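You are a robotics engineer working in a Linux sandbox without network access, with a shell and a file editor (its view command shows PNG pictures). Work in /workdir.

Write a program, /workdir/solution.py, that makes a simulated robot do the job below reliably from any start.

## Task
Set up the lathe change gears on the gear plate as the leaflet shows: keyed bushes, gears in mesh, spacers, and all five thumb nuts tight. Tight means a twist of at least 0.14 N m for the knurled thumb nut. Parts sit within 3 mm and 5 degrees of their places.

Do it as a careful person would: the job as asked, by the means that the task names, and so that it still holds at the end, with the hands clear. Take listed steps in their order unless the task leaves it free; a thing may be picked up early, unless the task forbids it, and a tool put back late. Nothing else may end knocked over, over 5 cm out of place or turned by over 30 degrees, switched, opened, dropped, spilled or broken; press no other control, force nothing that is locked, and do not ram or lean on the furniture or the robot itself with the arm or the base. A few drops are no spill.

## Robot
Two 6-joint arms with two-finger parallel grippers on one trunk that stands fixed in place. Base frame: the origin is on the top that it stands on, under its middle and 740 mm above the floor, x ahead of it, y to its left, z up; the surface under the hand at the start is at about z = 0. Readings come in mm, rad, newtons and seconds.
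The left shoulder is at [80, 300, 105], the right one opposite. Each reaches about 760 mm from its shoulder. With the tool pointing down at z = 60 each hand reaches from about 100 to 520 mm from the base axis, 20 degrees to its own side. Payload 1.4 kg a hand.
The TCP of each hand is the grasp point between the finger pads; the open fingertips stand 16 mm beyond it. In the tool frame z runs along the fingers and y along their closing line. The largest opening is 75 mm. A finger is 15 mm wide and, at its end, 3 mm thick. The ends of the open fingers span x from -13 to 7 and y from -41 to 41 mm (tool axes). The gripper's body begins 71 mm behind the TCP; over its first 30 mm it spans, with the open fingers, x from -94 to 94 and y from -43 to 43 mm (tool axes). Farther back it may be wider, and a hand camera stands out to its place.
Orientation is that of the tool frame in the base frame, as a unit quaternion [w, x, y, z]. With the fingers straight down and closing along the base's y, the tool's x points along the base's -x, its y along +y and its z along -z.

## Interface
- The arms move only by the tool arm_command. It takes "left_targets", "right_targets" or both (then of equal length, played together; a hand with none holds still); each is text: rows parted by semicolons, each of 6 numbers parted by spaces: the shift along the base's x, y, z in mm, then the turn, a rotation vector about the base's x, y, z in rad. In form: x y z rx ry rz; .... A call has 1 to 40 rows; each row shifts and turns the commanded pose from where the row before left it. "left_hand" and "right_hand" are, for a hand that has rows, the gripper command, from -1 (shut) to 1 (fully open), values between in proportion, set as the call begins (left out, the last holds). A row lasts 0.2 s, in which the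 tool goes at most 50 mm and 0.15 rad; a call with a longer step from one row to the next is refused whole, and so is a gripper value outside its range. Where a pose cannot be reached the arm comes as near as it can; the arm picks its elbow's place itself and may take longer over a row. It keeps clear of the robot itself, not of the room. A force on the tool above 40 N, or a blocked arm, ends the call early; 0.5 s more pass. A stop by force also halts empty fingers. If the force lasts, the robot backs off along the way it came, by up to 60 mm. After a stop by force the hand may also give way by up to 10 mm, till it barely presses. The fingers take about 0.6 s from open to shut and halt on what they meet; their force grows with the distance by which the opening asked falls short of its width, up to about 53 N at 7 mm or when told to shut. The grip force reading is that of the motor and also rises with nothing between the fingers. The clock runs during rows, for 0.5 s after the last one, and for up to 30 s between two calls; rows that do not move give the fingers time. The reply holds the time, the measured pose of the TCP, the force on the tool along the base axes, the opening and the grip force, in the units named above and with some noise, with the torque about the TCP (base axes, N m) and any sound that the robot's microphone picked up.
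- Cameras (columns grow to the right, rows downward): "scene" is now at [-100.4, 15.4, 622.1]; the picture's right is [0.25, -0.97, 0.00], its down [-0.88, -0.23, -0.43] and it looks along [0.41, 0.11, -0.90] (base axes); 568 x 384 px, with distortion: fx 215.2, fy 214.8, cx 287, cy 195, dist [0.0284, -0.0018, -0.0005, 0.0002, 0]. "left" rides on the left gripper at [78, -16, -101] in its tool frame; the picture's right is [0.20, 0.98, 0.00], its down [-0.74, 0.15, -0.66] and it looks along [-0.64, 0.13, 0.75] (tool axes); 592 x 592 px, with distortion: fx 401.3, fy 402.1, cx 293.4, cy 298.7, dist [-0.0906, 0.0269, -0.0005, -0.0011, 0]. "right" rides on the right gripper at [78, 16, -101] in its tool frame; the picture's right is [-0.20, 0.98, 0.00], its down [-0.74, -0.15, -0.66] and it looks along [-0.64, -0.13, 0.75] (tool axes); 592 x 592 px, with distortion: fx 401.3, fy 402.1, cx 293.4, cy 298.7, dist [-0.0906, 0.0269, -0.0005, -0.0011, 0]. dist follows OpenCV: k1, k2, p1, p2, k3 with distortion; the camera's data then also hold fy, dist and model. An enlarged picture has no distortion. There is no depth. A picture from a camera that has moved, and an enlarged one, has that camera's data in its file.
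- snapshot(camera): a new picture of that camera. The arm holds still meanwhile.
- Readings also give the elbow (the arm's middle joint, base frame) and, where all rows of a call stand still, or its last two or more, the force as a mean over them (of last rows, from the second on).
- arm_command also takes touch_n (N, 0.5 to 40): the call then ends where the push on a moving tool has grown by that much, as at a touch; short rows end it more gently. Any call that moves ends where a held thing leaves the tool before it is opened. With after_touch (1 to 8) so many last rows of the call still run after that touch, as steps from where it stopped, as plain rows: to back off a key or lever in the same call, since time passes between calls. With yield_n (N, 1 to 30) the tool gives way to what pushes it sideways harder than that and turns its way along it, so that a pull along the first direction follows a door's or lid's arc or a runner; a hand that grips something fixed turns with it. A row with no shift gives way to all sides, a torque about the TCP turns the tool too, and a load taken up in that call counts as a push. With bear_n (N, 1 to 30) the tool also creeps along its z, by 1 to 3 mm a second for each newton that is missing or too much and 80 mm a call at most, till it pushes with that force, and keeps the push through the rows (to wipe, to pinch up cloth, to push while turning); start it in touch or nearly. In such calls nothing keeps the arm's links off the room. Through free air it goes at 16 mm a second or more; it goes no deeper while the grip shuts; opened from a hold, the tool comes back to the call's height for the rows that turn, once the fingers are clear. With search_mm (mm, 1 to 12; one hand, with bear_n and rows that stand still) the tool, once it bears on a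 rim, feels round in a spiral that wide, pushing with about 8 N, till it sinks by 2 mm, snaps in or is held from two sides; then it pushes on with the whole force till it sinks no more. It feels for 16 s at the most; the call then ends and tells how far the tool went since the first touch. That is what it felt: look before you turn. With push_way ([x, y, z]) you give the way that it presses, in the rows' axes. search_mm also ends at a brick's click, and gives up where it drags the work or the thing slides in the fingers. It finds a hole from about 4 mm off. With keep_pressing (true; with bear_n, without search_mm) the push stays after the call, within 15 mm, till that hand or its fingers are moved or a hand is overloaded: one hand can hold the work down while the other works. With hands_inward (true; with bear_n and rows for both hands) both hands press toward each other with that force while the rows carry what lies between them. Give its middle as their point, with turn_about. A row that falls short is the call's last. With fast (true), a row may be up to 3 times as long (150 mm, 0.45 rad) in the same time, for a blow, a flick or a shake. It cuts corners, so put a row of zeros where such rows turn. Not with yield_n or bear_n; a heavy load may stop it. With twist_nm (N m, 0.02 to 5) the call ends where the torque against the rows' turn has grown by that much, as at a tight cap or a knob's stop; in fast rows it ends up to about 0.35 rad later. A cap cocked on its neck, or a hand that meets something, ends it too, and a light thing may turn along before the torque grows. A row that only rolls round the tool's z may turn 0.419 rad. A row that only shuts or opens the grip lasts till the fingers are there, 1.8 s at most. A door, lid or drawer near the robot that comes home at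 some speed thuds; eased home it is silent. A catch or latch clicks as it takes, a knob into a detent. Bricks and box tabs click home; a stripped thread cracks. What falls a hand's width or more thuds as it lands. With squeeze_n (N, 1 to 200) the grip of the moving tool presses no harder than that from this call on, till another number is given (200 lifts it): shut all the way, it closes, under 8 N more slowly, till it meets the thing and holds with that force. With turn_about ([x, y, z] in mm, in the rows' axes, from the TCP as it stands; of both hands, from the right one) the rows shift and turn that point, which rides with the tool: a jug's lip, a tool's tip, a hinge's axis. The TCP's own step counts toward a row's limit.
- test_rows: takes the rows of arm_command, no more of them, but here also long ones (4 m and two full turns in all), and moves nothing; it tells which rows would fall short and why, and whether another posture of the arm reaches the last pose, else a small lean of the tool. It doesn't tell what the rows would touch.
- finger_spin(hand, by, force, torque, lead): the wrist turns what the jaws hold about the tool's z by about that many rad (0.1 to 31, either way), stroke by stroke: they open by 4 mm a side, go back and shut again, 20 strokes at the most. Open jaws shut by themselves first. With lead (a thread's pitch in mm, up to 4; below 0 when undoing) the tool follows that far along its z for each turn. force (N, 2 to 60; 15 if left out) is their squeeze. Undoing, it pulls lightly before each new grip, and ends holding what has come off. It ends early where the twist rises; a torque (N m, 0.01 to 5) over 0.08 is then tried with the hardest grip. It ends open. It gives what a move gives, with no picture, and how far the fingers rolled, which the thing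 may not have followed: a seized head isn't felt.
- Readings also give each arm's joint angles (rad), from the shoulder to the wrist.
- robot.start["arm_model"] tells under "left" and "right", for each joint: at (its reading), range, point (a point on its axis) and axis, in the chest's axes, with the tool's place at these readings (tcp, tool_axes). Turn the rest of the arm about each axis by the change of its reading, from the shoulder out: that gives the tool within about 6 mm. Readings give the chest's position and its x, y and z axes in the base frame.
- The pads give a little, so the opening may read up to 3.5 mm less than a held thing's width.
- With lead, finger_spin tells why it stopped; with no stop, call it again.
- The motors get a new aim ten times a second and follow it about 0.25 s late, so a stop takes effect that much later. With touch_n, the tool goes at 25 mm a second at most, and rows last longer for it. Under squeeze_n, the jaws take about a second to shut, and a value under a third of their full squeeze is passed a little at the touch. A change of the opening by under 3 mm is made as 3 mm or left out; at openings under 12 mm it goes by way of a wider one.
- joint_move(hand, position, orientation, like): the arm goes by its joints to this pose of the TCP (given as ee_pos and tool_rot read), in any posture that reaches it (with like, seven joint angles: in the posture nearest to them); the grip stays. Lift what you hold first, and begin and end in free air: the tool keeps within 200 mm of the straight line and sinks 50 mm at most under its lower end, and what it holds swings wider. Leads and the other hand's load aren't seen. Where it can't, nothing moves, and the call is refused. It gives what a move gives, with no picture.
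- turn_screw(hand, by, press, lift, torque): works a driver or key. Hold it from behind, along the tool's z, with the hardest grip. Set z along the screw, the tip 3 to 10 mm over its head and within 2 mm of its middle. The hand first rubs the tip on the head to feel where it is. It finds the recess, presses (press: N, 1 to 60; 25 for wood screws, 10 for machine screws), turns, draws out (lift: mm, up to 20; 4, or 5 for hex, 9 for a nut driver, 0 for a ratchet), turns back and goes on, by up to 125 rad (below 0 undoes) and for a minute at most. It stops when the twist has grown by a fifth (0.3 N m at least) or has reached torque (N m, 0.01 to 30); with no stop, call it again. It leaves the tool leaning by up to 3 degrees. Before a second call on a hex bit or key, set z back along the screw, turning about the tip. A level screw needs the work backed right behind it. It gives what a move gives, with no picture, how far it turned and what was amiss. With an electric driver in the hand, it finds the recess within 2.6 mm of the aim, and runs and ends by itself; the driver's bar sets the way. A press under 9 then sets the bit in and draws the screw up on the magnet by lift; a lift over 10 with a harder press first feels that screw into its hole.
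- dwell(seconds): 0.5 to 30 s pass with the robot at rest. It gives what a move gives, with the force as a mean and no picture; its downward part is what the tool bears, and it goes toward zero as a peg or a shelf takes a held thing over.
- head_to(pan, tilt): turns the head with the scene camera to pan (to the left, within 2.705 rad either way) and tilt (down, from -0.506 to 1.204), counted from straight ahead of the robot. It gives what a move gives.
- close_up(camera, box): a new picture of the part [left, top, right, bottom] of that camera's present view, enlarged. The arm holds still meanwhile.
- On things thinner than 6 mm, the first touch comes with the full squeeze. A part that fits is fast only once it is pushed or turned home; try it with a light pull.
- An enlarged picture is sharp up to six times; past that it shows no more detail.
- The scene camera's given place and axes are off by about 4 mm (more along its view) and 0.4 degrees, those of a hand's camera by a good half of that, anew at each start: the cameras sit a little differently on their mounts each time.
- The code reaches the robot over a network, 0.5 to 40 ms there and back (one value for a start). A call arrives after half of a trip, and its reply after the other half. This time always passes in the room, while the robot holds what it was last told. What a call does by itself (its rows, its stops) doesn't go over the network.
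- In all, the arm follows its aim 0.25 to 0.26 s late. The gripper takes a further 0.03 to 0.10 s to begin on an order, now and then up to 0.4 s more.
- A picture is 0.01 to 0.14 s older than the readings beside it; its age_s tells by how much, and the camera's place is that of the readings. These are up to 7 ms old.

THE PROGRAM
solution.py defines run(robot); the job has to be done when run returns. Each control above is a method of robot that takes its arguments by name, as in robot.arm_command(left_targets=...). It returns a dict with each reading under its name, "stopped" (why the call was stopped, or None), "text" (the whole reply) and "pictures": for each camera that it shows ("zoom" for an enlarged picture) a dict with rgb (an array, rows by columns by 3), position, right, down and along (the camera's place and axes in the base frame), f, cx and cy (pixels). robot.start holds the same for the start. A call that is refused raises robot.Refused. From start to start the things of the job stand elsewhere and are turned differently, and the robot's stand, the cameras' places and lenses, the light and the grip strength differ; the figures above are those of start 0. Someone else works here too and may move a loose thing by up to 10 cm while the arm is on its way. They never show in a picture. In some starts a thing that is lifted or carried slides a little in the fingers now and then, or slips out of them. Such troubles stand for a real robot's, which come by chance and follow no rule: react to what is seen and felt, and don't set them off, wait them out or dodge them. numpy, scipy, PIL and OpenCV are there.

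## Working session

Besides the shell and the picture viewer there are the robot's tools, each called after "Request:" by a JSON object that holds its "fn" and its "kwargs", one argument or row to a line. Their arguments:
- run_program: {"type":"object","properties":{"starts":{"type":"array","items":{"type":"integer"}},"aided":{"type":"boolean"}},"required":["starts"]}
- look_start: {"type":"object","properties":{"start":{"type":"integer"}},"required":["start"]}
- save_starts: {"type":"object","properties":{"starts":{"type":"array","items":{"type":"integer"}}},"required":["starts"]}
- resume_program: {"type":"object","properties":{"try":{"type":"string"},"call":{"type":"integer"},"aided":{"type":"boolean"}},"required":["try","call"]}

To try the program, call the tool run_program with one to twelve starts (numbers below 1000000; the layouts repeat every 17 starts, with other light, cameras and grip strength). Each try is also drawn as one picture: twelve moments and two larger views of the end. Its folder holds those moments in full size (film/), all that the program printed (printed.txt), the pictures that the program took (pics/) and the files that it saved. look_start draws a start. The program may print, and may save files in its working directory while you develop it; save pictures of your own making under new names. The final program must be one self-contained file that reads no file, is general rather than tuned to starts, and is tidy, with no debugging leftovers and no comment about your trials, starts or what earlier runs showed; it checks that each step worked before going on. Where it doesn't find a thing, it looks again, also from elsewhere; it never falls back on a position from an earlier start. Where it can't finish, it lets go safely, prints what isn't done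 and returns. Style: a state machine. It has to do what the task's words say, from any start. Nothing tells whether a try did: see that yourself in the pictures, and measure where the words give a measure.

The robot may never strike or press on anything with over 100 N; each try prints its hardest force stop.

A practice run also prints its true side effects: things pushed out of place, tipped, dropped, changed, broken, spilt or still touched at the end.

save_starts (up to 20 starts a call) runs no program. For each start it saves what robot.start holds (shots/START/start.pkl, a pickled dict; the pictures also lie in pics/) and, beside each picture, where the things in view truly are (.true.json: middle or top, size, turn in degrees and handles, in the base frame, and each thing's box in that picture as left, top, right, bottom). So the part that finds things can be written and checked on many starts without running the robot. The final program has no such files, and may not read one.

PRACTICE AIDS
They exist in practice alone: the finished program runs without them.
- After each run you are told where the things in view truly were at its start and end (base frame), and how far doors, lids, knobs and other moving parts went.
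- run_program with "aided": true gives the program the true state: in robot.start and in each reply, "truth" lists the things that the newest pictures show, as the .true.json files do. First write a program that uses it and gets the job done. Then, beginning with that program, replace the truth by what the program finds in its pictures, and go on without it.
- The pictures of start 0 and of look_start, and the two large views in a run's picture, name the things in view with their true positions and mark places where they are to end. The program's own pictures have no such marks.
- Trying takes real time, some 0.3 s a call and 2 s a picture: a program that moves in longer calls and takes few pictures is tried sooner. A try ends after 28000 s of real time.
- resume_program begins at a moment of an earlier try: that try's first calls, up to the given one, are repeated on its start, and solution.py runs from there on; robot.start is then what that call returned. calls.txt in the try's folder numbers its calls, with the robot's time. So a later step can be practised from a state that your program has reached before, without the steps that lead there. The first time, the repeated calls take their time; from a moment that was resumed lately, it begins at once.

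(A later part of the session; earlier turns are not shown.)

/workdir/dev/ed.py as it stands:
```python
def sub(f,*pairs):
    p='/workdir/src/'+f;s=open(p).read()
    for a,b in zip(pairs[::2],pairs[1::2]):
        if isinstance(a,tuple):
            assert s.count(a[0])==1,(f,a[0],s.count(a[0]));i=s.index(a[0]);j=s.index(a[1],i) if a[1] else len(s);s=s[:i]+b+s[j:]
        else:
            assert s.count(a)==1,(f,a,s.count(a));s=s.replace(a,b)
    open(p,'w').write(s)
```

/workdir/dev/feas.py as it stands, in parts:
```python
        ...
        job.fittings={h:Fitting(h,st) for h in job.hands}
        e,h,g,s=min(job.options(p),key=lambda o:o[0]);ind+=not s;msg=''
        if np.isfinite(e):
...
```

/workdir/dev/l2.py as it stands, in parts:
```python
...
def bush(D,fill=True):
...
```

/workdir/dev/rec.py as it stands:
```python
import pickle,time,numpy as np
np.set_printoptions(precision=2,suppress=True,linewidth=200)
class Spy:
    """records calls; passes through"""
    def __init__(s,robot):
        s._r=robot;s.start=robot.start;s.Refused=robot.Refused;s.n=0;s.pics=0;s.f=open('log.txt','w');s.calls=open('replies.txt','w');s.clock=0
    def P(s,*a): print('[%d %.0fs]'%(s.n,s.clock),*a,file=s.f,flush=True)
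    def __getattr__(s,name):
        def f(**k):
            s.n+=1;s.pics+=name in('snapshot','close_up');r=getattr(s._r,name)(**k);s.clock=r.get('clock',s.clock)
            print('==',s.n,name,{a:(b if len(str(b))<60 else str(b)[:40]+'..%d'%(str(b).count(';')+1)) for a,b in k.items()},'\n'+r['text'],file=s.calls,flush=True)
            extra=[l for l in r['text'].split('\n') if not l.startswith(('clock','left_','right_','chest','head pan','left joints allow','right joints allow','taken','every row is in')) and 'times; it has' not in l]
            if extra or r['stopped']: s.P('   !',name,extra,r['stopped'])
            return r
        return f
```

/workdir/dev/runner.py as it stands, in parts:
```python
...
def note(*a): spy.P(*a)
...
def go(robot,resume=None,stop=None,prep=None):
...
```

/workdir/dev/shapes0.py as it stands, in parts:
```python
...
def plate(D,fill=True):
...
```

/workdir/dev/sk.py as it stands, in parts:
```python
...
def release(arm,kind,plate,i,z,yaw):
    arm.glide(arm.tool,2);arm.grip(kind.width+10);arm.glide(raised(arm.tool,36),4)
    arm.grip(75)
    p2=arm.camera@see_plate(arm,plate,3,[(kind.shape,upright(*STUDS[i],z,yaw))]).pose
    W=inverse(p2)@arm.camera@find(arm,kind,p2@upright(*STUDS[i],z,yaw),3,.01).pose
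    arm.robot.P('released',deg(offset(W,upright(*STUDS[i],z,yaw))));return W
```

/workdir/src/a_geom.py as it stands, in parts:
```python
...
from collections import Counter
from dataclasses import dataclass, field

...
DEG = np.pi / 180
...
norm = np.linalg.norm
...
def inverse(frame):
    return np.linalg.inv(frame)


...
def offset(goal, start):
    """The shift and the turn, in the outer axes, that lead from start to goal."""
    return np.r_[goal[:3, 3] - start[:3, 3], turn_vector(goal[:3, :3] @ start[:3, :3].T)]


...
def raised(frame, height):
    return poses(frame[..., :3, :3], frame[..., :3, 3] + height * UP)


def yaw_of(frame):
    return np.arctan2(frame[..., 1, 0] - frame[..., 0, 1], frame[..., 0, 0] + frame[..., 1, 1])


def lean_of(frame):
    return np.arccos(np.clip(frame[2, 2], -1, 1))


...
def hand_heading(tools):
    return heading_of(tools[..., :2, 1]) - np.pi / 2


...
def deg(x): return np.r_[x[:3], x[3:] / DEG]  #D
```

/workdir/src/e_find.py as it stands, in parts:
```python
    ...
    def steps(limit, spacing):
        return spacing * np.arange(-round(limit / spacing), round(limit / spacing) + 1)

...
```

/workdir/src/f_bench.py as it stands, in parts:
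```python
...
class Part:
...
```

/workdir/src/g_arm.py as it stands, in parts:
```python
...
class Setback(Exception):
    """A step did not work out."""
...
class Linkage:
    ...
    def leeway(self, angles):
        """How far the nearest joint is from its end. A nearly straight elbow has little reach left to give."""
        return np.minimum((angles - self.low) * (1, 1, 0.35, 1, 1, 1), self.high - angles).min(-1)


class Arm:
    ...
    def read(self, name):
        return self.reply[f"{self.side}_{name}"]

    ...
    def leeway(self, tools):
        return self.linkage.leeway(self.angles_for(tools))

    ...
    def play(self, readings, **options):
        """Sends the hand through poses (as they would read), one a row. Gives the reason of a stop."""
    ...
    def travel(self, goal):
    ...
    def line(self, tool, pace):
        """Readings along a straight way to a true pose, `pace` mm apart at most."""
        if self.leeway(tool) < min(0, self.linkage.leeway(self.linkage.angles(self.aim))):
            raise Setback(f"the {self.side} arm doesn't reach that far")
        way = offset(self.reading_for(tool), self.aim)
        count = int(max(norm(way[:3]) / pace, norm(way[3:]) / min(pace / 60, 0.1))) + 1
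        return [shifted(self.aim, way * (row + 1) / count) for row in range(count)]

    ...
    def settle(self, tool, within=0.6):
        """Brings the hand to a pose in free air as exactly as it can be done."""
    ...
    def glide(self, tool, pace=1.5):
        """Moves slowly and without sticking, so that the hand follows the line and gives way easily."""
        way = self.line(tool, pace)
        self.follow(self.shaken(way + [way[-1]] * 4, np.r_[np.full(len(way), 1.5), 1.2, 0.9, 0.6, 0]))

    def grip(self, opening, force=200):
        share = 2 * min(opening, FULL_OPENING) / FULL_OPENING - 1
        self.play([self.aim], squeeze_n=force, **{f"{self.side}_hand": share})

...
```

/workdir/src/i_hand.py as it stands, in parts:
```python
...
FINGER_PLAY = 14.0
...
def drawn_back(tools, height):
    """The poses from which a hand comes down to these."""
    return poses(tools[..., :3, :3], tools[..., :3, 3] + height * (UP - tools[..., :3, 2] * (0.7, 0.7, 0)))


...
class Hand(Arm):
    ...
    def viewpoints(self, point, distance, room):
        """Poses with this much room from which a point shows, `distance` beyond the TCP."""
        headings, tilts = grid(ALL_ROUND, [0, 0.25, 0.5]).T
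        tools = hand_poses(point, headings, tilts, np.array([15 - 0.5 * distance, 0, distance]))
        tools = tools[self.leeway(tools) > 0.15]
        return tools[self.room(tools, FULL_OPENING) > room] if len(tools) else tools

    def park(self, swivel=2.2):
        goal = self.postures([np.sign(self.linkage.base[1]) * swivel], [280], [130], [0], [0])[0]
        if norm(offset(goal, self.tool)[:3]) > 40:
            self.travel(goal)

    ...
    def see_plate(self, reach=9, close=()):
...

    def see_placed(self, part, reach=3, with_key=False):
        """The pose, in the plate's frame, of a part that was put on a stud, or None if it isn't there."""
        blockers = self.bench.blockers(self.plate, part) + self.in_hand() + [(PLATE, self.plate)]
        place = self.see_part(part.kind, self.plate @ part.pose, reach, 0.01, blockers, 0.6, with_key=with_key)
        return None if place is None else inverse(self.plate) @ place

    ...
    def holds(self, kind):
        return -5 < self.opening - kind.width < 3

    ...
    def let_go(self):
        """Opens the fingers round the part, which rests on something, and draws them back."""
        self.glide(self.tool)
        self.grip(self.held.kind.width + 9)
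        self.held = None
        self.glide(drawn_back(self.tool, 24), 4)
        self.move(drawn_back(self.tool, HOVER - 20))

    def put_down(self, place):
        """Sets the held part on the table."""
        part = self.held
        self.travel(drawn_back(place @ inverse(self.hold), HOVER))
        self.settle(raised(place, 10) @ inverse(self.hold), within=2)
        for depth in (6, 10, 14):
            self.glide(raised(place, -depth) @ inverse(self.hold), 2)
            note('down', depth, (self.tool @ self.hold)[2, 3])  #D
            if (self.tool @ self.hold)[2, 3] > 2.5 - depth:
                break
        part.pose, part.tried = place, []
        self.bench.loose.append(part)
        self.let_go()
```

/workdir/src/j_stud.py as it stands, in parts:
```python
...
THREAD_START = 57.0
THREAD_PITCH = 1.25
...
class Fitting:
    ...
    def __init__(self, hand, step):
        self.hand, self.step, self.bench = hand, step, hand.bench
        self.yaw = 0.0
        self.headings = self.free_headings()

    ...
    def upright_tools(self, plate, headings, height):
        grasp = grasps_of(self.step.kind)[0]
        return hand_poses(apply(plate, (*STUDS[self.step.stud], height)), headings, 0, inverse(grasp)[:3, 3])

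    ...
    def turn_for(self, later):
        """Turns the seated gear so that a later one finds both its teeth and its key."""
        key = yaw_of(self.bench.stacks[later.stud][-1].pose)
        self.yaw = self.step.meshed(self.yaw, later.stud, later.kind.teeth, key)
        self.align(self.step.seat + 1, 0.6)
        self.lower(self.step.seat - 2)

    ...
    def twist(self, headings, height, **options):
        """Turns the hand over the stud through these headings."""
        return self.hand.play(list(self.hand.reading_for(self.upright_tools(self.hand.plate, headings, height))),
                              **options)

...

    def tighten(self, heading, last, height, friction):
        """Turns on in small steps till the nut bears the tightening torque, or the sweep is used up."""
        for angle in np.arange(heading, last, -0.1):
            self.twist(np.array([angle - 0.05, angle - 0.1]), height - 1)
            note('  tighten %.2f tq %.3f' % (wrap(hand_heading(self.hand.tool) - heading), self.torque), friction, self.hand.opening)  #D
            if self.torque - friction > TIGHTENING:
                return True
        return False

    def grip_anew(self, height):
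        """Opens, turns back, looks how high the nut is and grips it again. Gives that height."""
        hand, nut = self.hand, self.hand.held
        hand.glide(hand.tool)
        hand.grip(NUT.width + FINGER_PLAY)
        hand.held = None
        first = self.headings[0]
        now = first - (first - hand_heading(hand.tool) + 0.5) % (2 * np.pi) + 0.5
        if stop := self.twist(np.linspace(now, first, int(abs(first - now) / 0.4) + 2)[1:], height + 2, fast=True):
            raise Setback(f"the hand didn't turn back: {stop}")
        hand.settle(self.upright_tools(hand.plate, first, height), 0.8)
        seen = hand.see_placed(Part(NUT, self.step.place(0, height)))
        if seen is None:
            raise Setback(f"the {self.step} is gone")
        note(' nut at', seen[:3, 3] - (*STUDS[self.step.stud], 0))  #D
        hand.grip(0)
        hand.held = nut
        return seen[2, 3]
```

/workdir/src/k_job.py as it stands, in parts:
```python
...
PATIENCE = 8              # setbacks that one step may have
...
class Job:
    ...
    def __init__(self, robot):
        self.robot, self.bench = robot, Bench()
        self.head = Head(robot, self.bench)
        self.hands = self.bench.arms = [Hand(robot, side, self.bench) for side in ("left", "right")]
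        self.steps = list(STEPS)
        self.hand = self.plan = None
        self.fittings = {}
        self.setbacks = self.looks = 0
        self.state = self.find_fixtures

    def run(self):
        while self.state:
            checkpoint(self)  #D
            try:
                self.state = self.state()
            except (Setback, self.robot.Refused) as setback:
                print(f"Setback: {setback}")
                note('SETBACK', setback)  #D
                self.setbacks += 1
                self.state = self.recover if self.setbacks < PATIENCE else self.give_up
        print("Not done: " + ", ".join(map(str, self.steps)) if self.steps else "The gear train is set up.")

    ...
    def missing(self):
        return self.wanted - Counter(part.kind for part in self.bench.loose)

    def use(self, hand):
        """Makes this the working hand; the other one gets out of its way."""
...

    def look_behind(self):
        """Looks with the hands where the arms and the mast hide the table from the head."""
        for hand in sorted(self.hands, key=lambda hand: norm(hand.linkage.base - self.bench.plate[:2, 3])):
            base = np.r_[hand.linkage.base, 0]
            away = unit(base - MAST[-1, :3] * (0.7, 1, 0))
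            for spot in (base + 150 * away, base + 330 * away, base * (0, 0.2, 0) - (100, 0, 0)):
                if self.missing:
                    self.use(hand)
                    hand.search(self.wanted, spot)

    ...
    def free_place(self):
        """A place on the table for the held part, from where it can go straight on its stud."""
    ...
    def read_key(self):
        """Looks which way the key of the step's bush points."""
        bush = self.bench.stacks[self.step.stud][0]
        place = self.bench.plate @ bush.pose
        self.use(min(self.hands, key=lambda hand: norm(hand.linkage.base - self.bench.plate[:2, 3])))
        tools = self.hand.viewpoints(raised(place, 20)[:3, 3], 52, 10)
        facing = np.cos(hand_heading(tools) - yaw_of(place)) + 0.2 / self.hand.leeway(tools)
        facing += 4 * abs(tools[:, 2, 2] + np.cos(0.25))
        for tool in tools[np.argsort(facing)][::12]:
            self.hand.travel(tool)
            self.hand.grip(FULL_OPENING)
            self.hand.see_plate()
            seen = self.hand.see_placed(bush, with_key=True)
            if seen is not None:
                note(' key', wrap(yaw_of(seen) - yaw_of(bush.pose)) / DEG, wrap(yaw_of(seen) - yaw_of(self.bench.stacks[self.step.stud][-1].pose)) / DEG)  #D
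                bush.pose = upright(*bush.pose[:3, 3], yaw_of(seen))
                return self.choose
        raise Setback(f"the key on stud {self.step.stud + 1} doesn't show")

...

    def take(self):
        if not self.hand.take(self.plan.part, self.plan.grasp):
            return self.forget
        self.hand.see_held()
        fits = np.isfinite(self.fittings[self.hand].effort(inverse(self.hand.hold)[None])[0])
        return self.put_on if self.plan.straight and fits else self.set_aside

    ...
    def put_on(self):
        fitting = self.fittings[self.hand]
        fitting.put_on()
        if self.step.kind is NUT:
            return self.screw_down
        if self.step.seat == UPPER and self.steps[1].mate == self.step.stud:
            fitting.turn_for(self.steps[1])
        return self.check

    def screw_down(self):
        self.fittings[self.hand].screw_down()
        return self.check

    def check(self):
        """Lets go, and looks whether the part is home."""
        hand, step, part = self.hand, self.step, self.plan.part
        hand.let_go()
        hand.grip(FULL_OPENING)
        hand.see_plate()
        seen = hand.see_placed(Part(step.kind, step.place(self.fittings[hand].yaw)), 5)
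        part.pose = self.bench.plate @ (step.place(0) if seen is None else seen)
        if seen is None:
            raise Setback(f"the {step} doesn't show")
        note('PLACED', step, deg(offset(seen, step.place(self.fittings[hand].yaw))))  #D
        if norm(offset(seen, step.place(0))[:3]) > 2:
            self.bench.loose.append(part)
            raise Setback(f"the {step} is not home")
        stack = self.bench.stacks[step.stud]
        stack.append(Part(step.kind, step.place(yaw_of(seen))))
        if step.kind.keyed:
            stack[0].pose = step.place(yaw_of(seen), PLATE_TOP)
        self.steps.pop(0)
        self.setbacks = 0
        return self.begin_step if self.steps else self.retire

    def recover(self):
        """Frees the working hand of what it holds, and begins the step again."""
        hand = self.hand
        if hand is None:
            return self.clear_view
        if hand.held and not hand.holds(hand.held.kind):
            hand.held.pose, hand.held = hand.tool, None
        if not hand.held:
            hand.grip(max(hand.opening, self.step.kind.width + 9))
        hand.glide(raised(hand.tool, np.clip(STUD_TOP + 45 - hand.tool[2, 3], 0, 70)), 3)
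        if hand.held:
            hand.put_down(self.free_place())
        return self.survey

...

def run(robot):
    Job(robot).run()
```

```bash
cd /workdir/dev && python3 - <<'E'
from ed import sub
sub('i_hand.py','''    def see_placed(self, part, reach=3, with_key=False):''','''    def see_placed(self, part, reach=3, lean=0.01, with_key=False):''',
'self.plate @ part.pose, reach, 0.01, blockers','self.plate @ part.pose, reach, lean, blockers',
'''    def put_down(self, place):''','''    def back_off(self):
        """Lifts the hand clear of the work, with its part only if that comes along freely."""
        start = self.tool
        if self.held and self.holds(self.held.kind):
            stop = self.play(self.line(raised(start, 14), 2))
            if stop or self.tool[2, 3] < start[2, 3] + 6 or not self.holds(self.held.kind):
                self.let_go()
        else:
            self.held = None
            self.grip(self.opening + 10 * (self.read("grasp_force") > 10))
        self.glide(drawn_back(self.tool, np.clip(STUD_TOP + 45 - self.tool[2, 3], 0, 60)), 3)

    def put_down(self, place):''')
sub('j_stud.py','''        self.yaw = 0.0
''','''        self.yaw, self.tight = 0.0, False
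''',
('''    def screw_down(self):''','''    def tighten'''),'''    def screw_down(self):
        """Turns the held nut down its thread, stroke by stroke, till it is tight."""
        hand = self.hand
        first, last = self.headings[[0, -1]]
        sweep = np.linspace(first, last, int((first - last) / 0.14) + 2)
        height = due = min(self.height, THREAD_START)
        free_torques = []
        while True:
            start = hand_heading(hand.tool)
            hand.glide(self.upright_tools(hand.plate, first, height - 2))
            stop = self.twist(sweep[1:], height - 2, twist_nm=0.15)
            turned = (start - hand_heading(hand.tool) + 0.5) % (2 * np.pi) - 0.5
            height = max(height - THREAD_PITCH * turned / (2 * np.pi), SHOULDER)
            note(' stroke', stop, '%.2f h %.1f tq %.3f' % (turned, height, self.torque), hand.opening, deg(offset(hand.tool, self.upright_tools(hand.plate, hand_heading(hand.tool), height))))  #D
            if not stop:
                free_torques.append(self.torque)
            elif "torque" not in stop:
                raise Setback(f"the {self.step} can't be turned: {stop}")
            elif height < SHOULDER + 2:
                self.tight = self.tighten(first - turned, last, height, np.median([0.1, *free_torques]))
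                if self.tight:
                    return
            due -= THREAD_PITCH * (first - last) / (2 * np.pi)
            if height > due + 4:
                self.twist(sweep[sweep > first - turned][::-1], height)
                raise Setback(f"the {self.step} doesn't run down its thread")
            hand.glide(hand.tool)
            height = self.grip_anew(height)

''',
('''        hand, nut = self.hand, self.hand.held''','''        first = self.headings[0]'''),'''        hand = self.hand
        hand.grip(NUT.width + FINGER_PLAY)
        hand.held = None
''',
'''        hand.held = nut
''','''        if not hand.holds(NUT):
            raise Setback(f"the fingers missed the {self.step}")
        hand.held, hand.hold = Part(NUT, hand.plate @ seen), inverse(hand.tool) @ hand.plate @ seen
''',
'''    def grip_anew(self, height):''','''    def take_up_again(self, height):
        """Grips a nut that is on its thread but not yet tight."""
        self.hand.travel(self.upright_tools(self.hand.plate, self.headings[0], height + 30))
        self.hand.grip(NUT.width + FINGER_PLAY)
        self.hand.see_plate()
        self.hand.settle(self.upright_tools(self.hand.plate, self.headings[0], height + 20), 1.5)
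        self.hand.glide(self.upright_tools(self.hand.plate, self.headings[0], height + 2), 3)
        self.grip_anew(height)

    def grip_anew(self, height):''')
sub('k_job.py',
('''    def check(self):''','''def run(robot)'''),'''    def release(self):
        self.hand.let_go()
        self.hand.grip(FULL_OPENING)
        self.hand.see_plate()
        return self.check

    def check(self):
        """Looks whether the step's part is on its stud, and whether it is home."""
        hand, step, fitting = self.hand, self.step, self.fittings[self.hand]
        sights = (hand.see_placed(Part(step.kind, step.place(fitting.yaw, height)), 6, lean)
                  for lean in (0.01, 0.15) for height in np.arange(step.seat, STUD_TOP, 8))
        seen = next((sight for sight in sights if sight is not None), None)
        if seen is None:
            return self.survey
        note('PLACED', step, deg(offset(seen, step.place(fitting.yaw))))  #D
        miss = offset(seen, step.place(0))
        if step.kind is NUT and norm(miss[:2]) < 2.5 and lean_of(seen) < 5 * DEG and (miss[2] > 2 or not fitting.tight):
            fitting.take_up_again(seen[2, 3])
            return self.screw_down
        if norm(miss[:2]) > 2.5 or abs(miss[2]) > 2:
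            self.bench.loose.append(Part(step.kind, hand.plate @ seen))
            raise Setback(f"the {step} is not home")
        stack = self.bench.stacks[step.stud]
        stack.append(Part(step.kind, step.place(yaw_of(seen))))
        if step.kind.keyed:
            stack[0].pose = step.place(yaw_of(seen), PLATE_TOP)
        self.steps.pop(0)
        self.setbacks = self.takes = 0
        return self.begin_step if self.steps else self.retire

    def recover(self):
        """Frees the working hand, and finds out what has become of the step's part."""
        if self.hand is None:
            return self.clear_view
        self.hand.back_off()
        if self.hand.held:
            self.hand.put_down(self.free_place())
        if self.missing[self.step.kind] and self.takes:
            next(self.views_of_stud())
            return self.check
        return self.survey

    def give_up(self):
        """Lets go of what is held as gently as can still be done."""
        hand = self.hand or self.hands[0]
        with suppress(Exception):
            hand.back_off()
        with suppress(Exception):
            if hand.held:
                hand.put_down(self.free_place())
        with suppress(Exception):
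            if hand.held:
                hand.play(hand.line(raised(hand.tool, -hand.tool[2, 3]), 4), touch_n=10)
                hand.let_go()
        return self.retire

    def retire(self):
        for hand in self.hands:
            with suppress(Exception):
                hand.park()
        return None


''',
'''            fitting.turn_for(self.steps[1])
        return self.check''','''            fitting.turn_for(self.steps[1])
        return self.release''',
'''.screw_down()
        return self.check''','''.screw_down()
        return self.release''',
'self.setbacks = self.looks = 0','self.setbacks = self.looks = self.takes = 0',
'''    def take(self):
''','''    def take(self):
        self.takes += 1
        if self.takes > 2 * PATIENCE:
            return self.give_up
''',
('''        place = self.bench.plate @ bush.pose
''','''            seen = self.hand.see_placed(bush'''),'''        for _ in self.views_of_stud():
''',
'''    def look_behind(self):''','''    def views_of_stud(self):
        """Brings the hand that is nearest to the plate to one view of the step's stud after the other."""
        stack = self.bench.stacks[self.step.stud]
        place = self.bench.plate @ (stack[0].pose if stack else self.step.place(0))
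        self.use(min(self.hands, key=lambda hand: norm(hand.linkage.base - self.bench.plate[:2, 3])))
        tools = self.hand.viewpoints(raised(place, 20)[:3, 3], 52, 10)
        drawbacks = np.cos(hand_heading(tools) - yaw_of(place)) + 0.2 / self.hand.leeway(tools)
        drawbacks += 4 * abs(tools[:, 2, 2] + np.cos(0.25))
        for tool in tools[np.argsort(drawbacks)][::12]:
            self.hand.travel(raised(tool, 15 * bool(self.takes)))
            self.hand.grip(FULL_OPENING)
            self.hand.see_plate()
            yield

    def look_behind(self):''',
'''            except (Setback, self.robot.Refused) as setback:
''','''            except Exception as setback:
                if not isinstance(setback, Setback): import traceback; note(traceback.format_exc())  #D
''')
sub('a_geom.py','from dataclasses','from contextlib import suppress\nfrom dataclasses')
E
cd .. && cat > solution.py <<'E'
import sys; sys.path[:0]=['/workdir/dev']
import runner
def run(robot):
    runner.go(robot,stop=lambda j:j.setbacks>=4)
E
cd dev; sed -i 's/e,h,g,s=min(job.options(p),key=lambda o:o\[0\])/q=min(job.takings(p),key=lambda o:o.effort);e,h,g,s=q.effort,q.hand,q.grasp,q.straight/' feas.py; python3 feas.py 4 | tail -3
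```

```text
  gear 27 [692. 533.] inf left tilt 0.00 room 74 [673, 1045] 
^ 4 7 1.2s; 
```

Request:
{"fn": "run_program", "kwargs": {
  "starts": [20,24,26,33,19,21]
}}

```text
start 20: the program ran to its end; ended at 741 s after 440 calls; force stops 0; side effects: cg gear22 is still touched; picture: runs/025_start20/film.png
truly, at the start (base frame, mm): keyed bush middle [525.0, -108.0, 14.0], turned -72.0 degrees; change gear middle [-95.0, 56.0, 6.0], turned 114.0 degrees; gear spacer middle [715.0, -283.0, 6.0], turned 25.0 degrees; keyed bush middle [540.0, -337.0, 14.0], turned -29.0 degrees; change gear middle [117.0, -162.0, 6.0], turned 47.0 degrees; gear spacer middle [498.0, -419.0, 6.0], turned 132.0 degrees; change gear middle [47.0, 155.0, 6.0], turned 28.0 degrees; change gear middle [392.0, -101.0, 6.0], turned 163.0 degrees; keyed bush middle [334.0, -381.0, 14.0], turned 114.0 degrees; change gear middle [325.0, -39.0, 6.0], turned 75.0 degrees; change gear middle [287.0, 167.0, 6.0], turned -77.0 degrees; keyed bush middle [672.0, -381.0, 14.0], turned -150.0 degrees; change gear middle [160.0, 7.0, 6.0], turned -145.0 degrees; gear spacer middle [500.0, -155.0, 6.0], turned -137.0 degrees; knurled thumb nut middle [462.0, -56.0, 8.0], turned 135.0 degrees; knurled thumb nut middle [181.0, -220.0, 8.0], turned 165.0 degrees
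truly, at the end (base frame, mm): keyed bush middle [304.0, -172.0, 36.0], turned 101.0 degrees; change gear middle [-109.0, 49.0, 105.0], turned 114.0 degrees; gear spacer middle [715.0, -283.0, 6.0], turned 25.0 degrees; keyed bush middle [353.0, -195.0, 36.0], turned 134.0 degrees; gear spacer middle [498.0, -419.0, 6.0], turned 132.0 degrees; keyed bush middle [287.0, -126.0, 36.0], turned 129.0 degrees; change gear middle [392.0, -101.0, 6.0], turned 163.0 degrees; keyed bush middle [243.0, -110.0, 36.0], turned 153.0 degrees; change gear middle [325.0, -39.0, 6.0], turned 75.0 degrees; keyed bush middle [369.0, -239.0, 36.0], turned 88.0 degrees; knurled thumb nut middle [462.0, -56.0, 8.0], turned 135.0 degrees; knurled thumb nut middle [181.0, -220.0, 8.0], turned 165.0 degrees; knurled thumb nut middle [479.0, -213.0, 8.0], turned -103.0 degrees; knurled thumb nut middle [631.0, -466.0, 8.0], turned 92.0 degrees; knurled thumb nut middle [547.0, -467.0, 8.0], turned 47.0 degrees
Setback: the left arm finds no free way
Setback: the left arm finds no free way
Setback: the left arm finds no free way
Setback: the left arm finds no free way
halted at recover gear 22 on stud 1

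start 24: the program ran to its end; ended at 2487 s after 1309 calls; force stops 0; side effects: none; picture: runs/025_start24/film.png
truly, at the start (base frame, mm): keyed bush middle [607.0, -427.0, 14.0], turned 177.0 degrees; change gear middle [-26.0, 358.0, 6.0], turned -97.0 degrees; gear spacer middle [265.0, -253.0, 6.0], turned -98.0 degrees; change gear middle [131.0, 116.0, 6.0], turned 37.0 degrees; gear spacer middle [700.0, -244.0, 6.0], turned -69.0 degrees; keyed bush middle [361.0, -59.0, 14.0], turned -126.0 degrees; change gear middle [201.0, 319.0, 6.0], turned 117.0 degrees; change gear middle [109.0, -151.0, 6.0], turned 98.0 degrees; change gear middle [-114.0, 186.0, 6.0], turned 165.0 degrees; change gear middle [212.0, 60.0, 6.0], turned -175.0 degrees; keyed bush middle [307.0, -303.0, 14.0], turned 76.0 degrees; change gear middle [331.0, 207.0, 6.0], turned -124.0 degrees; gear spacer middle [491.0, -476.0, 6.0], turned -48.0 degrees; knurled thumb nut middle [342.0, -338.0, 8.0], turned 33.0 degrees; knurled thumb nut middle [199.0, -239.0, 8.0], turned -100.0 degrees; knurled thumb nut middle [493.0, -283.0, 8.0], turned 36.0 degrees
truly, at the end (base frame, mm): keyed bush middle [298.0, -168.0, 36.0], turned 113.0 degrees; change gear middle [172.0, -40.0, 32.0], turned -37.0 degrees; gear spacer middle [172.0, -39.0, 43.0], turned -39.0 degrees; keyed bush middle [282.0, -124.0, 36.0], turned -52.0 degrees; change gear middle [217.0, -55.0, 32.0], turned -19.0 degrees; gear spacer middle [299.0, -168.0, 43.0], turned 113.0 degrees; keyed bush middle [233.0, -101.0, 36.0], turned 142.0 degrees; change gear middle [234.0, -102.0, 32.0], turned 140.0 degrees; change gear middle [234.0, -101.0, 43.0], turned 140.0 degrees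; change gear middle [282.0, -124.0, 32.0], turned -50.0 degrees; change gear middle [283.0, -124.0, 43.0], turned -55.0 degrees; change gear middle [298.0, -168.0, 32.0], turned 114.0 degrees; gear spacer middle [217.0, -55.0, 43.0], turned -20.0 degrees; knurled thumb nut middle [216.0, -55.0, 57.0], turned -61.0 degrees; knurled thumb nut middle [172.0, -39.0, 57.0], turned 105.0 degrees; knurled thumb nut middle [282.0, -124.0, 57.0], turned 67.0 degrees
/workdir/runs/025_start24/src/k_job.py:203: RuntimeWarning: invalid value encountered in arccos
  p = self.plan; note(' choice', p.hand.side, '%.1f' % p.effort, p.straight, p.way, p.part.pose[:3, 3], p.hand.linkage.angles(p.tool), 'tilt %.2f' % np.arccos(-p.grasp[2, 2]))  #D
Setback: the left arm did not get through: out of reach
The gear train is set up.

start 26: the program ran to its end; ended at 2464 s after 1348 calls; force stops 0; side effects: none; picture: runs/025_start26/film.png
truly, at the start (base frame, mm): keyed bush middle [187.0, -43.0, 14.0], turned -92.0 degrees; change gear middle [357.0, 468.0, 6.0], turned -109.0 degrees; gear spacer middle [373.0, 72.0, 6.0], turned 146.0 degrees; keyed bush middle [-105.0, 31.0, 14.0], turned -66.0 degrees; change gear middle [634.0, 200.0, 6.0], turned -172.0 degrees; gear spacer middle [307.0, 318.0, 6.0], turned 128.0 degrees; keyed bush middle [152.0, 4.0, 14.0], turned -57.0 degrees; change gear middle [466.0, 126.0, 6.0], turned 43.0 degrees; change gear middle [509.0, 254.0, 6.0], turned 146.0 degrees; keyed bush middle [267.0, -137.0, 14.0], turned -173.0 degrees; change gear middle [614.0, 608.0, 6.0], turned -53.0 degrees; change gear middle [702.0, 384.0, 6.0], turned -29.0 degrees; keyed bush middle [56.0, -161.0, 14.0], turned 43.0 degrees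; change gear middle [393.0, 385.0, 6.0], turned 156.0 degrees; gear spacer middle [69.0, 125.0, 6.0], turned 113.0 degrees; knurled thumb nut middle [436.0, 64.0, 8.0], turned 171.0 degrees
truly, at the end (base frame, mm): change gear middle [385.0, 252.0, 32.0], turned -114.0 degrees; gear spacer middle [256.0, 126.0, 43.0], turned 76.0 degrees; keyed bush middle [256.0, 126.0, 36.0], turned 76.0 degrees; change gear middle [369.0, 208.0, 32.0], turned 110.0 degrees; gear spacer middle [369.0, 208.0, 43.0], turned 112.0 degrees; change gear middle [323.0, 191.0, 32.0], turned 33.0 degrees; change gear middle [323.0, 192.0, 43.0], turned 32.0 degrees; change gear middle [301.0, 142.0, 43.0], turned -129.0 degrees; change gear middle [256.0, 126.0, 32.0], turned 76.0 degrees; gear spacer middle [385.0, 252.0, 43.0], turned -115.0 degrees; knurled thumb nut middle [300.0, 142.0, 57.0], turned 16.0 degrees; knurled thumb nut middle [385.0, 252.0, 57.0], turned -18.0 degrees; knurled thumb nut middle [256.0, 126.0, 57.0], turned 65.0 degrees; knurled thumb nut middle [323.0, 191.0, 57.0], turned 146.0 degrees; knurled thumb nut middle [369.0, 208.0, 57.0], turned 29.0 degrees
/workdir/runs/025_start26/src/k_job.py:203: RuntimeWarning: invalid value encountered in arccos
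  p = self.plan; note(' choice', p.hand.side, '%.1f' % p.effort, p.straight, p.way, p.part.pose[:3, 3], p.hand.linkage.angles(p.tool), 'tilt %.2f' % np.arccos(-p.grasp[2, 2]))  #D
The gear train is set up.

start 33: the program ran to its end; ended at 2449 s after 1341 calls; force stops 0; side effects: none; picture: runs/025_start33/film.png
truly, at the start (base frame, mm): keyed bush middle [434.0, 136.0, 14.0], turned -144.0 degrees; change gear middle [543.0, 338.0, 6.0], turned -5.0 degrees; gear spacer middle [160.0, -119.0, 6.0], turned 5.0 degrees; keyed bush middle [180.0, -5.0, 14.0], turned -170.0 degrees; change gear middle [489.0, 400.0, 6.0], turned 44.0 degrees; gear spacer middle [-12.0, -105.0, 6.0], turned 12.0 degrees; keyed bush middle [305.0, 301.0, 14.0], turned 97.0 degrees; change gear middle [499.0, 187.0, 6.0], turned 33.0 degrees; change gear middle [704.0, 443.0, 6.0], turned -153.0 degrees; keyed bush middle [169.0, 173.0, 14.0], turned 52.0 degrees; change gear middle [536.0, 467.0, 6.0], turned -97.0 degrees; change gear middle [348.0, 446.0, 6.0], turned -122.0 degrees; keyed bush middle [143.0, 244.0, 14.0], turned -34.0 degrees; gear spacer middle [316.0, 3.0, 6.0], turned 139.0 degrees; knurled thumb nut middle [131.0, 49.0, 8.0], turned 49.0 degrees; knurled thumb nut middle [79.0, -27.0, 8.0], turned -115.0 degrees
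truly, at the end (base frame, mm): change gear middle [385.0, 253.0, 32.0], turned -82.0 degrees; gear spacer middle [257.0, 126.0, 43.0], turned 164.0 degrees; change gear middle [369.0, 208.0, 32.0], turned -92.0 degrees; gear spacer middle [369.0, 208.0, 43.0], turned -93.0 degrees; change gear middle [323.0, 191.0, 32.0], turned 32.0 degrees; change gear middle [323.0, 191.0, 43.0], turned 31.0 degrees; change gear middle [300.0, 142.0, 43.0], turned -141.0 degrees; keyed bush middle [256.0, 126.0, 36.0], turned 164.0 degrees; change gear middle [256.0, 126.0, 32.0], turned 165.0 degrees; gear spacer middle [385.0, 252.0, 43.0], turned -86.0 degrees; knurled thumb nut middle [385.0, 252.0, 57.0], turned -176.0 degrees; knurled thumb nut middle [323.0, 191.0, 57.0], turned -54.0 degrees; knurled thumb nut middle [300.0, 142.0, 57.0], turned 167.0 degrees; knurled thumb nut middle [369.0, 208.0, 57.0], turned 135.0 degrees; knurled thumb nut middle [256.0, 126.0, 57.0], turned 82.0 degrees
/workdir/runs/025_start33/src/k_job.py:203: RuntimeWarning: invalid value encountered in arccos
  p = self.plan; note(' choice', p.hand.side, '%.1f' % p.effort, p.straight, p.way, p.part.pose[:3, 3], p.hand.linkage.angles(p.tool), 'tilt %.2f' % np.arccos(-p.grasp[2, 2]))  #D
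Setback: the left arm did not get through: stopped in row 6 (left hand): the held thing left the tool; the commanded pose is now the measured one
The gear train is set up.

start 19: the program ran to its end; ended at 2927 s after 1839 calls; force stops 0; side effects: none; picture: runs/025_start19/film.png
truly, at the start (base frame, mm): keyed bush middle [490.0, -434.0, 14.0], turned -59.0 degrees; change gear middle [140.0, 168.0, 6.0], turned -45.0 degrees; gear spacer middle [809.0, -327.0, 6.0], turned -53.0 degrees; keyed bush middle [521.0, -241.0, 14.0], turned -98.0 degrees; change gear middle [104.0, -27.0, 6.0], turned -13.0 degrees; gear spacer middle [723.0, -389.0, 6.0], turned -175.0 degrees; change gear middle [205.0, -208.0, 6.0], turned 7.0 degrees; change gear middle [146.0, -123.0, 6.0], turned -47.0 degrees; keyed bush middle [295.0, -248.0, 14.0], turned 142.0 degrees; change gear middle [10.0, 158.0, 6.0], turned 131.0 degrees; change gear middle [224.0, 45.0, 6.0], turned 40.0 degrees; keyed bush middle [649.0, -516.0, 14.0], turned 67.0 degrees; change gear middle [308.0, 198.0, 6.0], turned -141.0 degrees; gear spacer middle [634.0, -231.0, 6.0], turned 110.0 degrees; knurled thumb nut middle [383.0, -16.0, 8.0], turned -165.0 degrees; knurled thumb nut middle [622.0, -376.0, 8.0], turned 17.0 degrees
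truly, at the end (base frame, mm): keyed bush middle [388.0, -160.0, 36.0], turned 135.0 degrees; change gear middle [278.0, -75.0, 32.0], turned -26.0 degrees; keyed bush middle [339.0, -137.0, 36.0], turned 73.0 degrees; change gear middle [323.0, -91.0, 32.0], turned 144.0 degrees; gear spacer middle [322.0, -91.0, 43.0], turned 143.0 degrees; keyed bush middle [323.0, -91.0, 36.0], turned 142.0 degrees; change gear middle [339.0, -137.0, 32.0], turned 75.0 degrees; change gear middle [340.0, -137.0, 43.0], turned 75.0 degrees; keyed bush middle [278.0, -75.0, 36.0], turned -23.0 degrees; change gear middle [388.0, -160.0, 43.0], turned 133.0 degrees; change gear middle [404.0, -204.0, 32.0], turned 94.0 degrees; gear spacer middle [278.0, -74.0, 43.0], turned -24.0 degrees; knurled thumb nut middle [322.0, -91.0, 57.0], turned -170.0 degrees; knurled thumb nut middle [339.0, -137.0, 57.0], turned 156.0 degrees; knurled thumb nut middle [532.0, -161.0, 11.0], turned -45.0 degrees; knurled thumb nut middle [278.0, -75.0, 57.0], turned -100.0 degrees
/workdir/runs/025_start19/src/k_job.py:203: RuntimeWarning: invalid value encountered in arccos
  p = self.plan; note(' choice', p.hand.side, '%.1f' % p.effort, p.straight, p.way, p.part.pose[:3, 3], p.hand.linkage.angles(p.tool), 'tilt %.2f' % np.arccos(-p.grasp[2, 2]))  #D
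Setback: the gear 27 is not where it was
Setback: the right arm did not get through: stopped in row 6 (right hand): the held thing left the tool; the commanded pose is now the measured one
Setback: no thumb nut is to be seen
Setback: no thumb nut is to be seen
Setback: no thumb nut is to be seen
Setback: no thumb nut is to be seen
halted at recover thumb nut on stud 5

start 21: the program ran to its end; ended at 2914 s after 1858 calls; force stops 0; side effects: none; picture: runs/025_start21/film.png
truly, at the start (base frame, mm): keyed bush middle [51.0, 60.0, 14.0], turned -170.0 degrees; change gear middle [750.0, 365.0, 6.0], turned 174.0 degrees; gear spacer middle [164.0, 196.0, 6.0], turned -114.0 degrees; keyed bush middle [366.0, 74.0, 14.0], turned 146.0 degrees; change gear middle [570.0, 353.0, 6.0], turned -3.0 degrees; gear spacer middle [409.0, 137.0, 6.0], turned 98.0 degrees; keyed bush middle [195.0, 273.0, 14.0], turned 60.0 degrees; change gear middle [620.0, 185.0, 6.0], turned -100.0 degrees; change gear middle [300.0, 323.0, 6.0], turned 77.0 degrees; keyed bush middle [203.0, 11.0, 14.0], turned -152.0 degrees; change gear middle [429.0, 532.0, 6.0], turned -111.0 degrees; change gear middle [372.0, 403.0, 6.0], turned 3.0 degrees; keyed bush middle [178.0, 74.0, 14.0], turned -23.0 degrees; change gear middle [692.0, 533.0, 6.0], turned 54.0 degrees; gear spacer middle [146.0, -199.0, 6.0], turned -14.0 degrees; knurled thumb nut middle [17.0, -80.0, 8.0], turned -108.0 degrees
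truly, at the end (base frame, mm): change gear middle [385.0, 253.0, 32.0], turned -62.0 degrees; gear spacer middle [385.0, 252.0, 43.0], turned -64.0 degrees; keyed bush middle [256.0, 126.0, 36.0], turned 49.0 degrees; change gear middle [369.0, 208.0, 32.0], turned -138.0 degrees; gear spacer middle [370.0, 208.0, 43.0], turned -135.0 degrees; change gear middle [323.0, 191.0, 32.0], turned 80.0 degrees; change gear middle [323.0, 191.0, 43.0], turned 79.0 degrees; change gear middle [300.0, 142.0, 43.0], turned -135.0 degrees; change gear middle [256.0, 126.0, 32.0], turned 50.0 degrees; gear spacer middle [255.0, 126.0, 43.0], turned 51.0 degrees; knurled thumb nut middle [369.0, 208.0, 57.0], turned -4.0 degrees; knurled thumb nut middle [286.0, 86.0, 33.0], turned 77.0 degrees; knurled thumb nut middle [323.0, 191.0, 57.0], turned 12.0 degrees; knurled thumb nut middle [385.0, 252.0, 57.0], turned -110.0 degrees; knurled thumb nut middle [300.0, 142.0, 57.0], turned -118.0 degrees
Setback: the keyed bush is not where it was
/workdir/runs/025_start21/src/k_job.py:203: RuntimeWarning: invalid value encountered in arccos
  p = self.plan; note(' choice', p.hand.side, '%.1f' % p.effort, p.straight, p.way, p.part.pose[:3, 3], p.hand.linkage.angles(p.tool), 'tilt %.2f' % np.arccos(-p.grasp[2, 2]))  #D
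Setback: the gear 22 is not where it was
Setback: the gear 22 doesn't show in the fingers
Setback: the left arm did not get through: stopped in row 6 (left hand): the held thing left the tool; the commanded pose is now the measured one
Setback: no thumb nut is to be seen
Setback: no thumb nut is to be seen
Setback: no thumb nut is to be seen
Setback: no thumb nut is to be seen
halted at recover thumb nut on stud 5
```

```bash
cd /workdir; ls; ls runs | tail -20; wc -l src/*.py; cat solution.py; cat dev/runner.py; cat lg
```

```text
dev
lg
mont.py
pics
runs
shots
solution.py
src
start0
tmp
018_start26
018_start33
019_start2
020_start2
021_start19
021_start21
021_start22
021_start28
022_start19
022_start21
023_start17
023_start19
023_start21
024_start17
025_start19
025_start20
025_start21
025_start24
025_start26
025_start33
   147 src/a_geom.py
    99 src/b_shape.py
   227 src/c_vision.py
   154 src/d_parts.py
   150 src/e_find.py
    84 src/f_bench.py
   347 src/g_arm.py
    97 src/h_head.py
   226 src/i_hand.py
   245 src/j_stud.py
   330 src/k_job.py
  2106 total
import sys; sys.path[:0]=['/workdir/dev']
import runner
def run(robot):
    runner.go(robot,stop=lambda j:j.setbacks>=4)
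import os
os.environ['OMP_NUM_THREADS']=os.environ['OPENBLAS_NUM_THREADS']='1'
import sys,pickle,time,traceback,shutil,glob,resource
if not os.path.exists('src'): shutil.copytree('/workdir/src','src',ignore=shutil.ignore_patterns('__pycache__'))
sys.path[:0]=[os.path.abspath('src')]
sys.dont_write_bytecode=True
import a_geom
from rec import Spy
spy=None
def note(*a): spy.P(*a)
def checkpoint(job):
    spy.P('==',job.state.__name__,job.steps[0] if job.steps else '','t%d c%d m%d'%(time.time()-t0,time.process_time(),resource.getrusage(0).ru_maxrss/1000))
    os.makedirs('st',exist_ok=True)
    with open('st/%d_%s.pkl'%(spy.n,job.state.__name__),'wb') as f: Pk(f).dump(job)
    if os.path.exists('/workdir/tmp/stop') or hook(job): raise Halt()
class Halt(Exception): pass
hook=lambda job:False
a_geom.note=note;a_geom.checkpoint=checkpoint
from k_job import *
cv2.setNumThreads(1)
View.__getstate__=lambda s:{k:v for k,v in s.__dict__.items() if k not in('rgb','tone','maps','clear')}
def _set(s,d): s.__dict__.update(d);s.clear=np.ones(s.size[::-1],np.uint8)
View.__setstate__=_set
import i_hand,zlib
_loc=i_hand.locate
def _locate(view,kind,guess,*a,**k):
    fit=_loc(view,kind,guess,*a,**k)
    if isinstance(spy,Spy):
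        with open('locates.pkl','ab') as f: Pk(f).dump((spy.n,spy.pics,zlib.compress(view.clear.tobytes()),kind,guess,a,k,fit))
    return fit
i_hand.locate=_locate
SHAPES=[PLATE]+[k.shape for k in KINDS]
class Pk(pickle.Pickler):
    def persistent_id(s,o):
        if isinstance(o,Spy): return 'robot'
        if isinstance(o,Kind): return o.name
        if isinstance(o,Shape): return SHAPES.index(o)
def load(path,robot):
    class Un(pickle.Unpickler):
        def persistent_load(s,i): return robot if i=='robot' else SHAPES[i] if isinstance(i,int) else next(k for k in KINDS if k.name==i)
    return Un(open(path,'rb') if isinstance(path,str) else path).load()
def go(robot,resume=None,stop=None,prep=None):
    global spy,t0,hook
    spy=Spy(robot);t0=time.time()
    if stop: hook=stop
    if resume:
        job=load(resume,spy);spy.n=int(os.path.basename(resume).split('_')[0])
    else: job=Job(spy)
    if prep: prep(job)
    try: job.run()
    except Halt: print('halted at',job.state.__name__,job.steps[:1] and job.steps[0])
    except Exception: spy.P(traceback.format_exc());print('CRASH')
#!/bin/bash
# lg run [from] [count]
grep -v "found\|  picture\|  settle" /workdir/runs/$1/log.txt | sed 's/  */ /g; s/\[ /[/g; s/keyed //; s/thumb //' | awk -v a=${2:-0} '{n=substr($1,2)+0; if(n>=a||substr($1,1,1)!="[")print}' | cut -c1-160 | head -${3:-60}
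```

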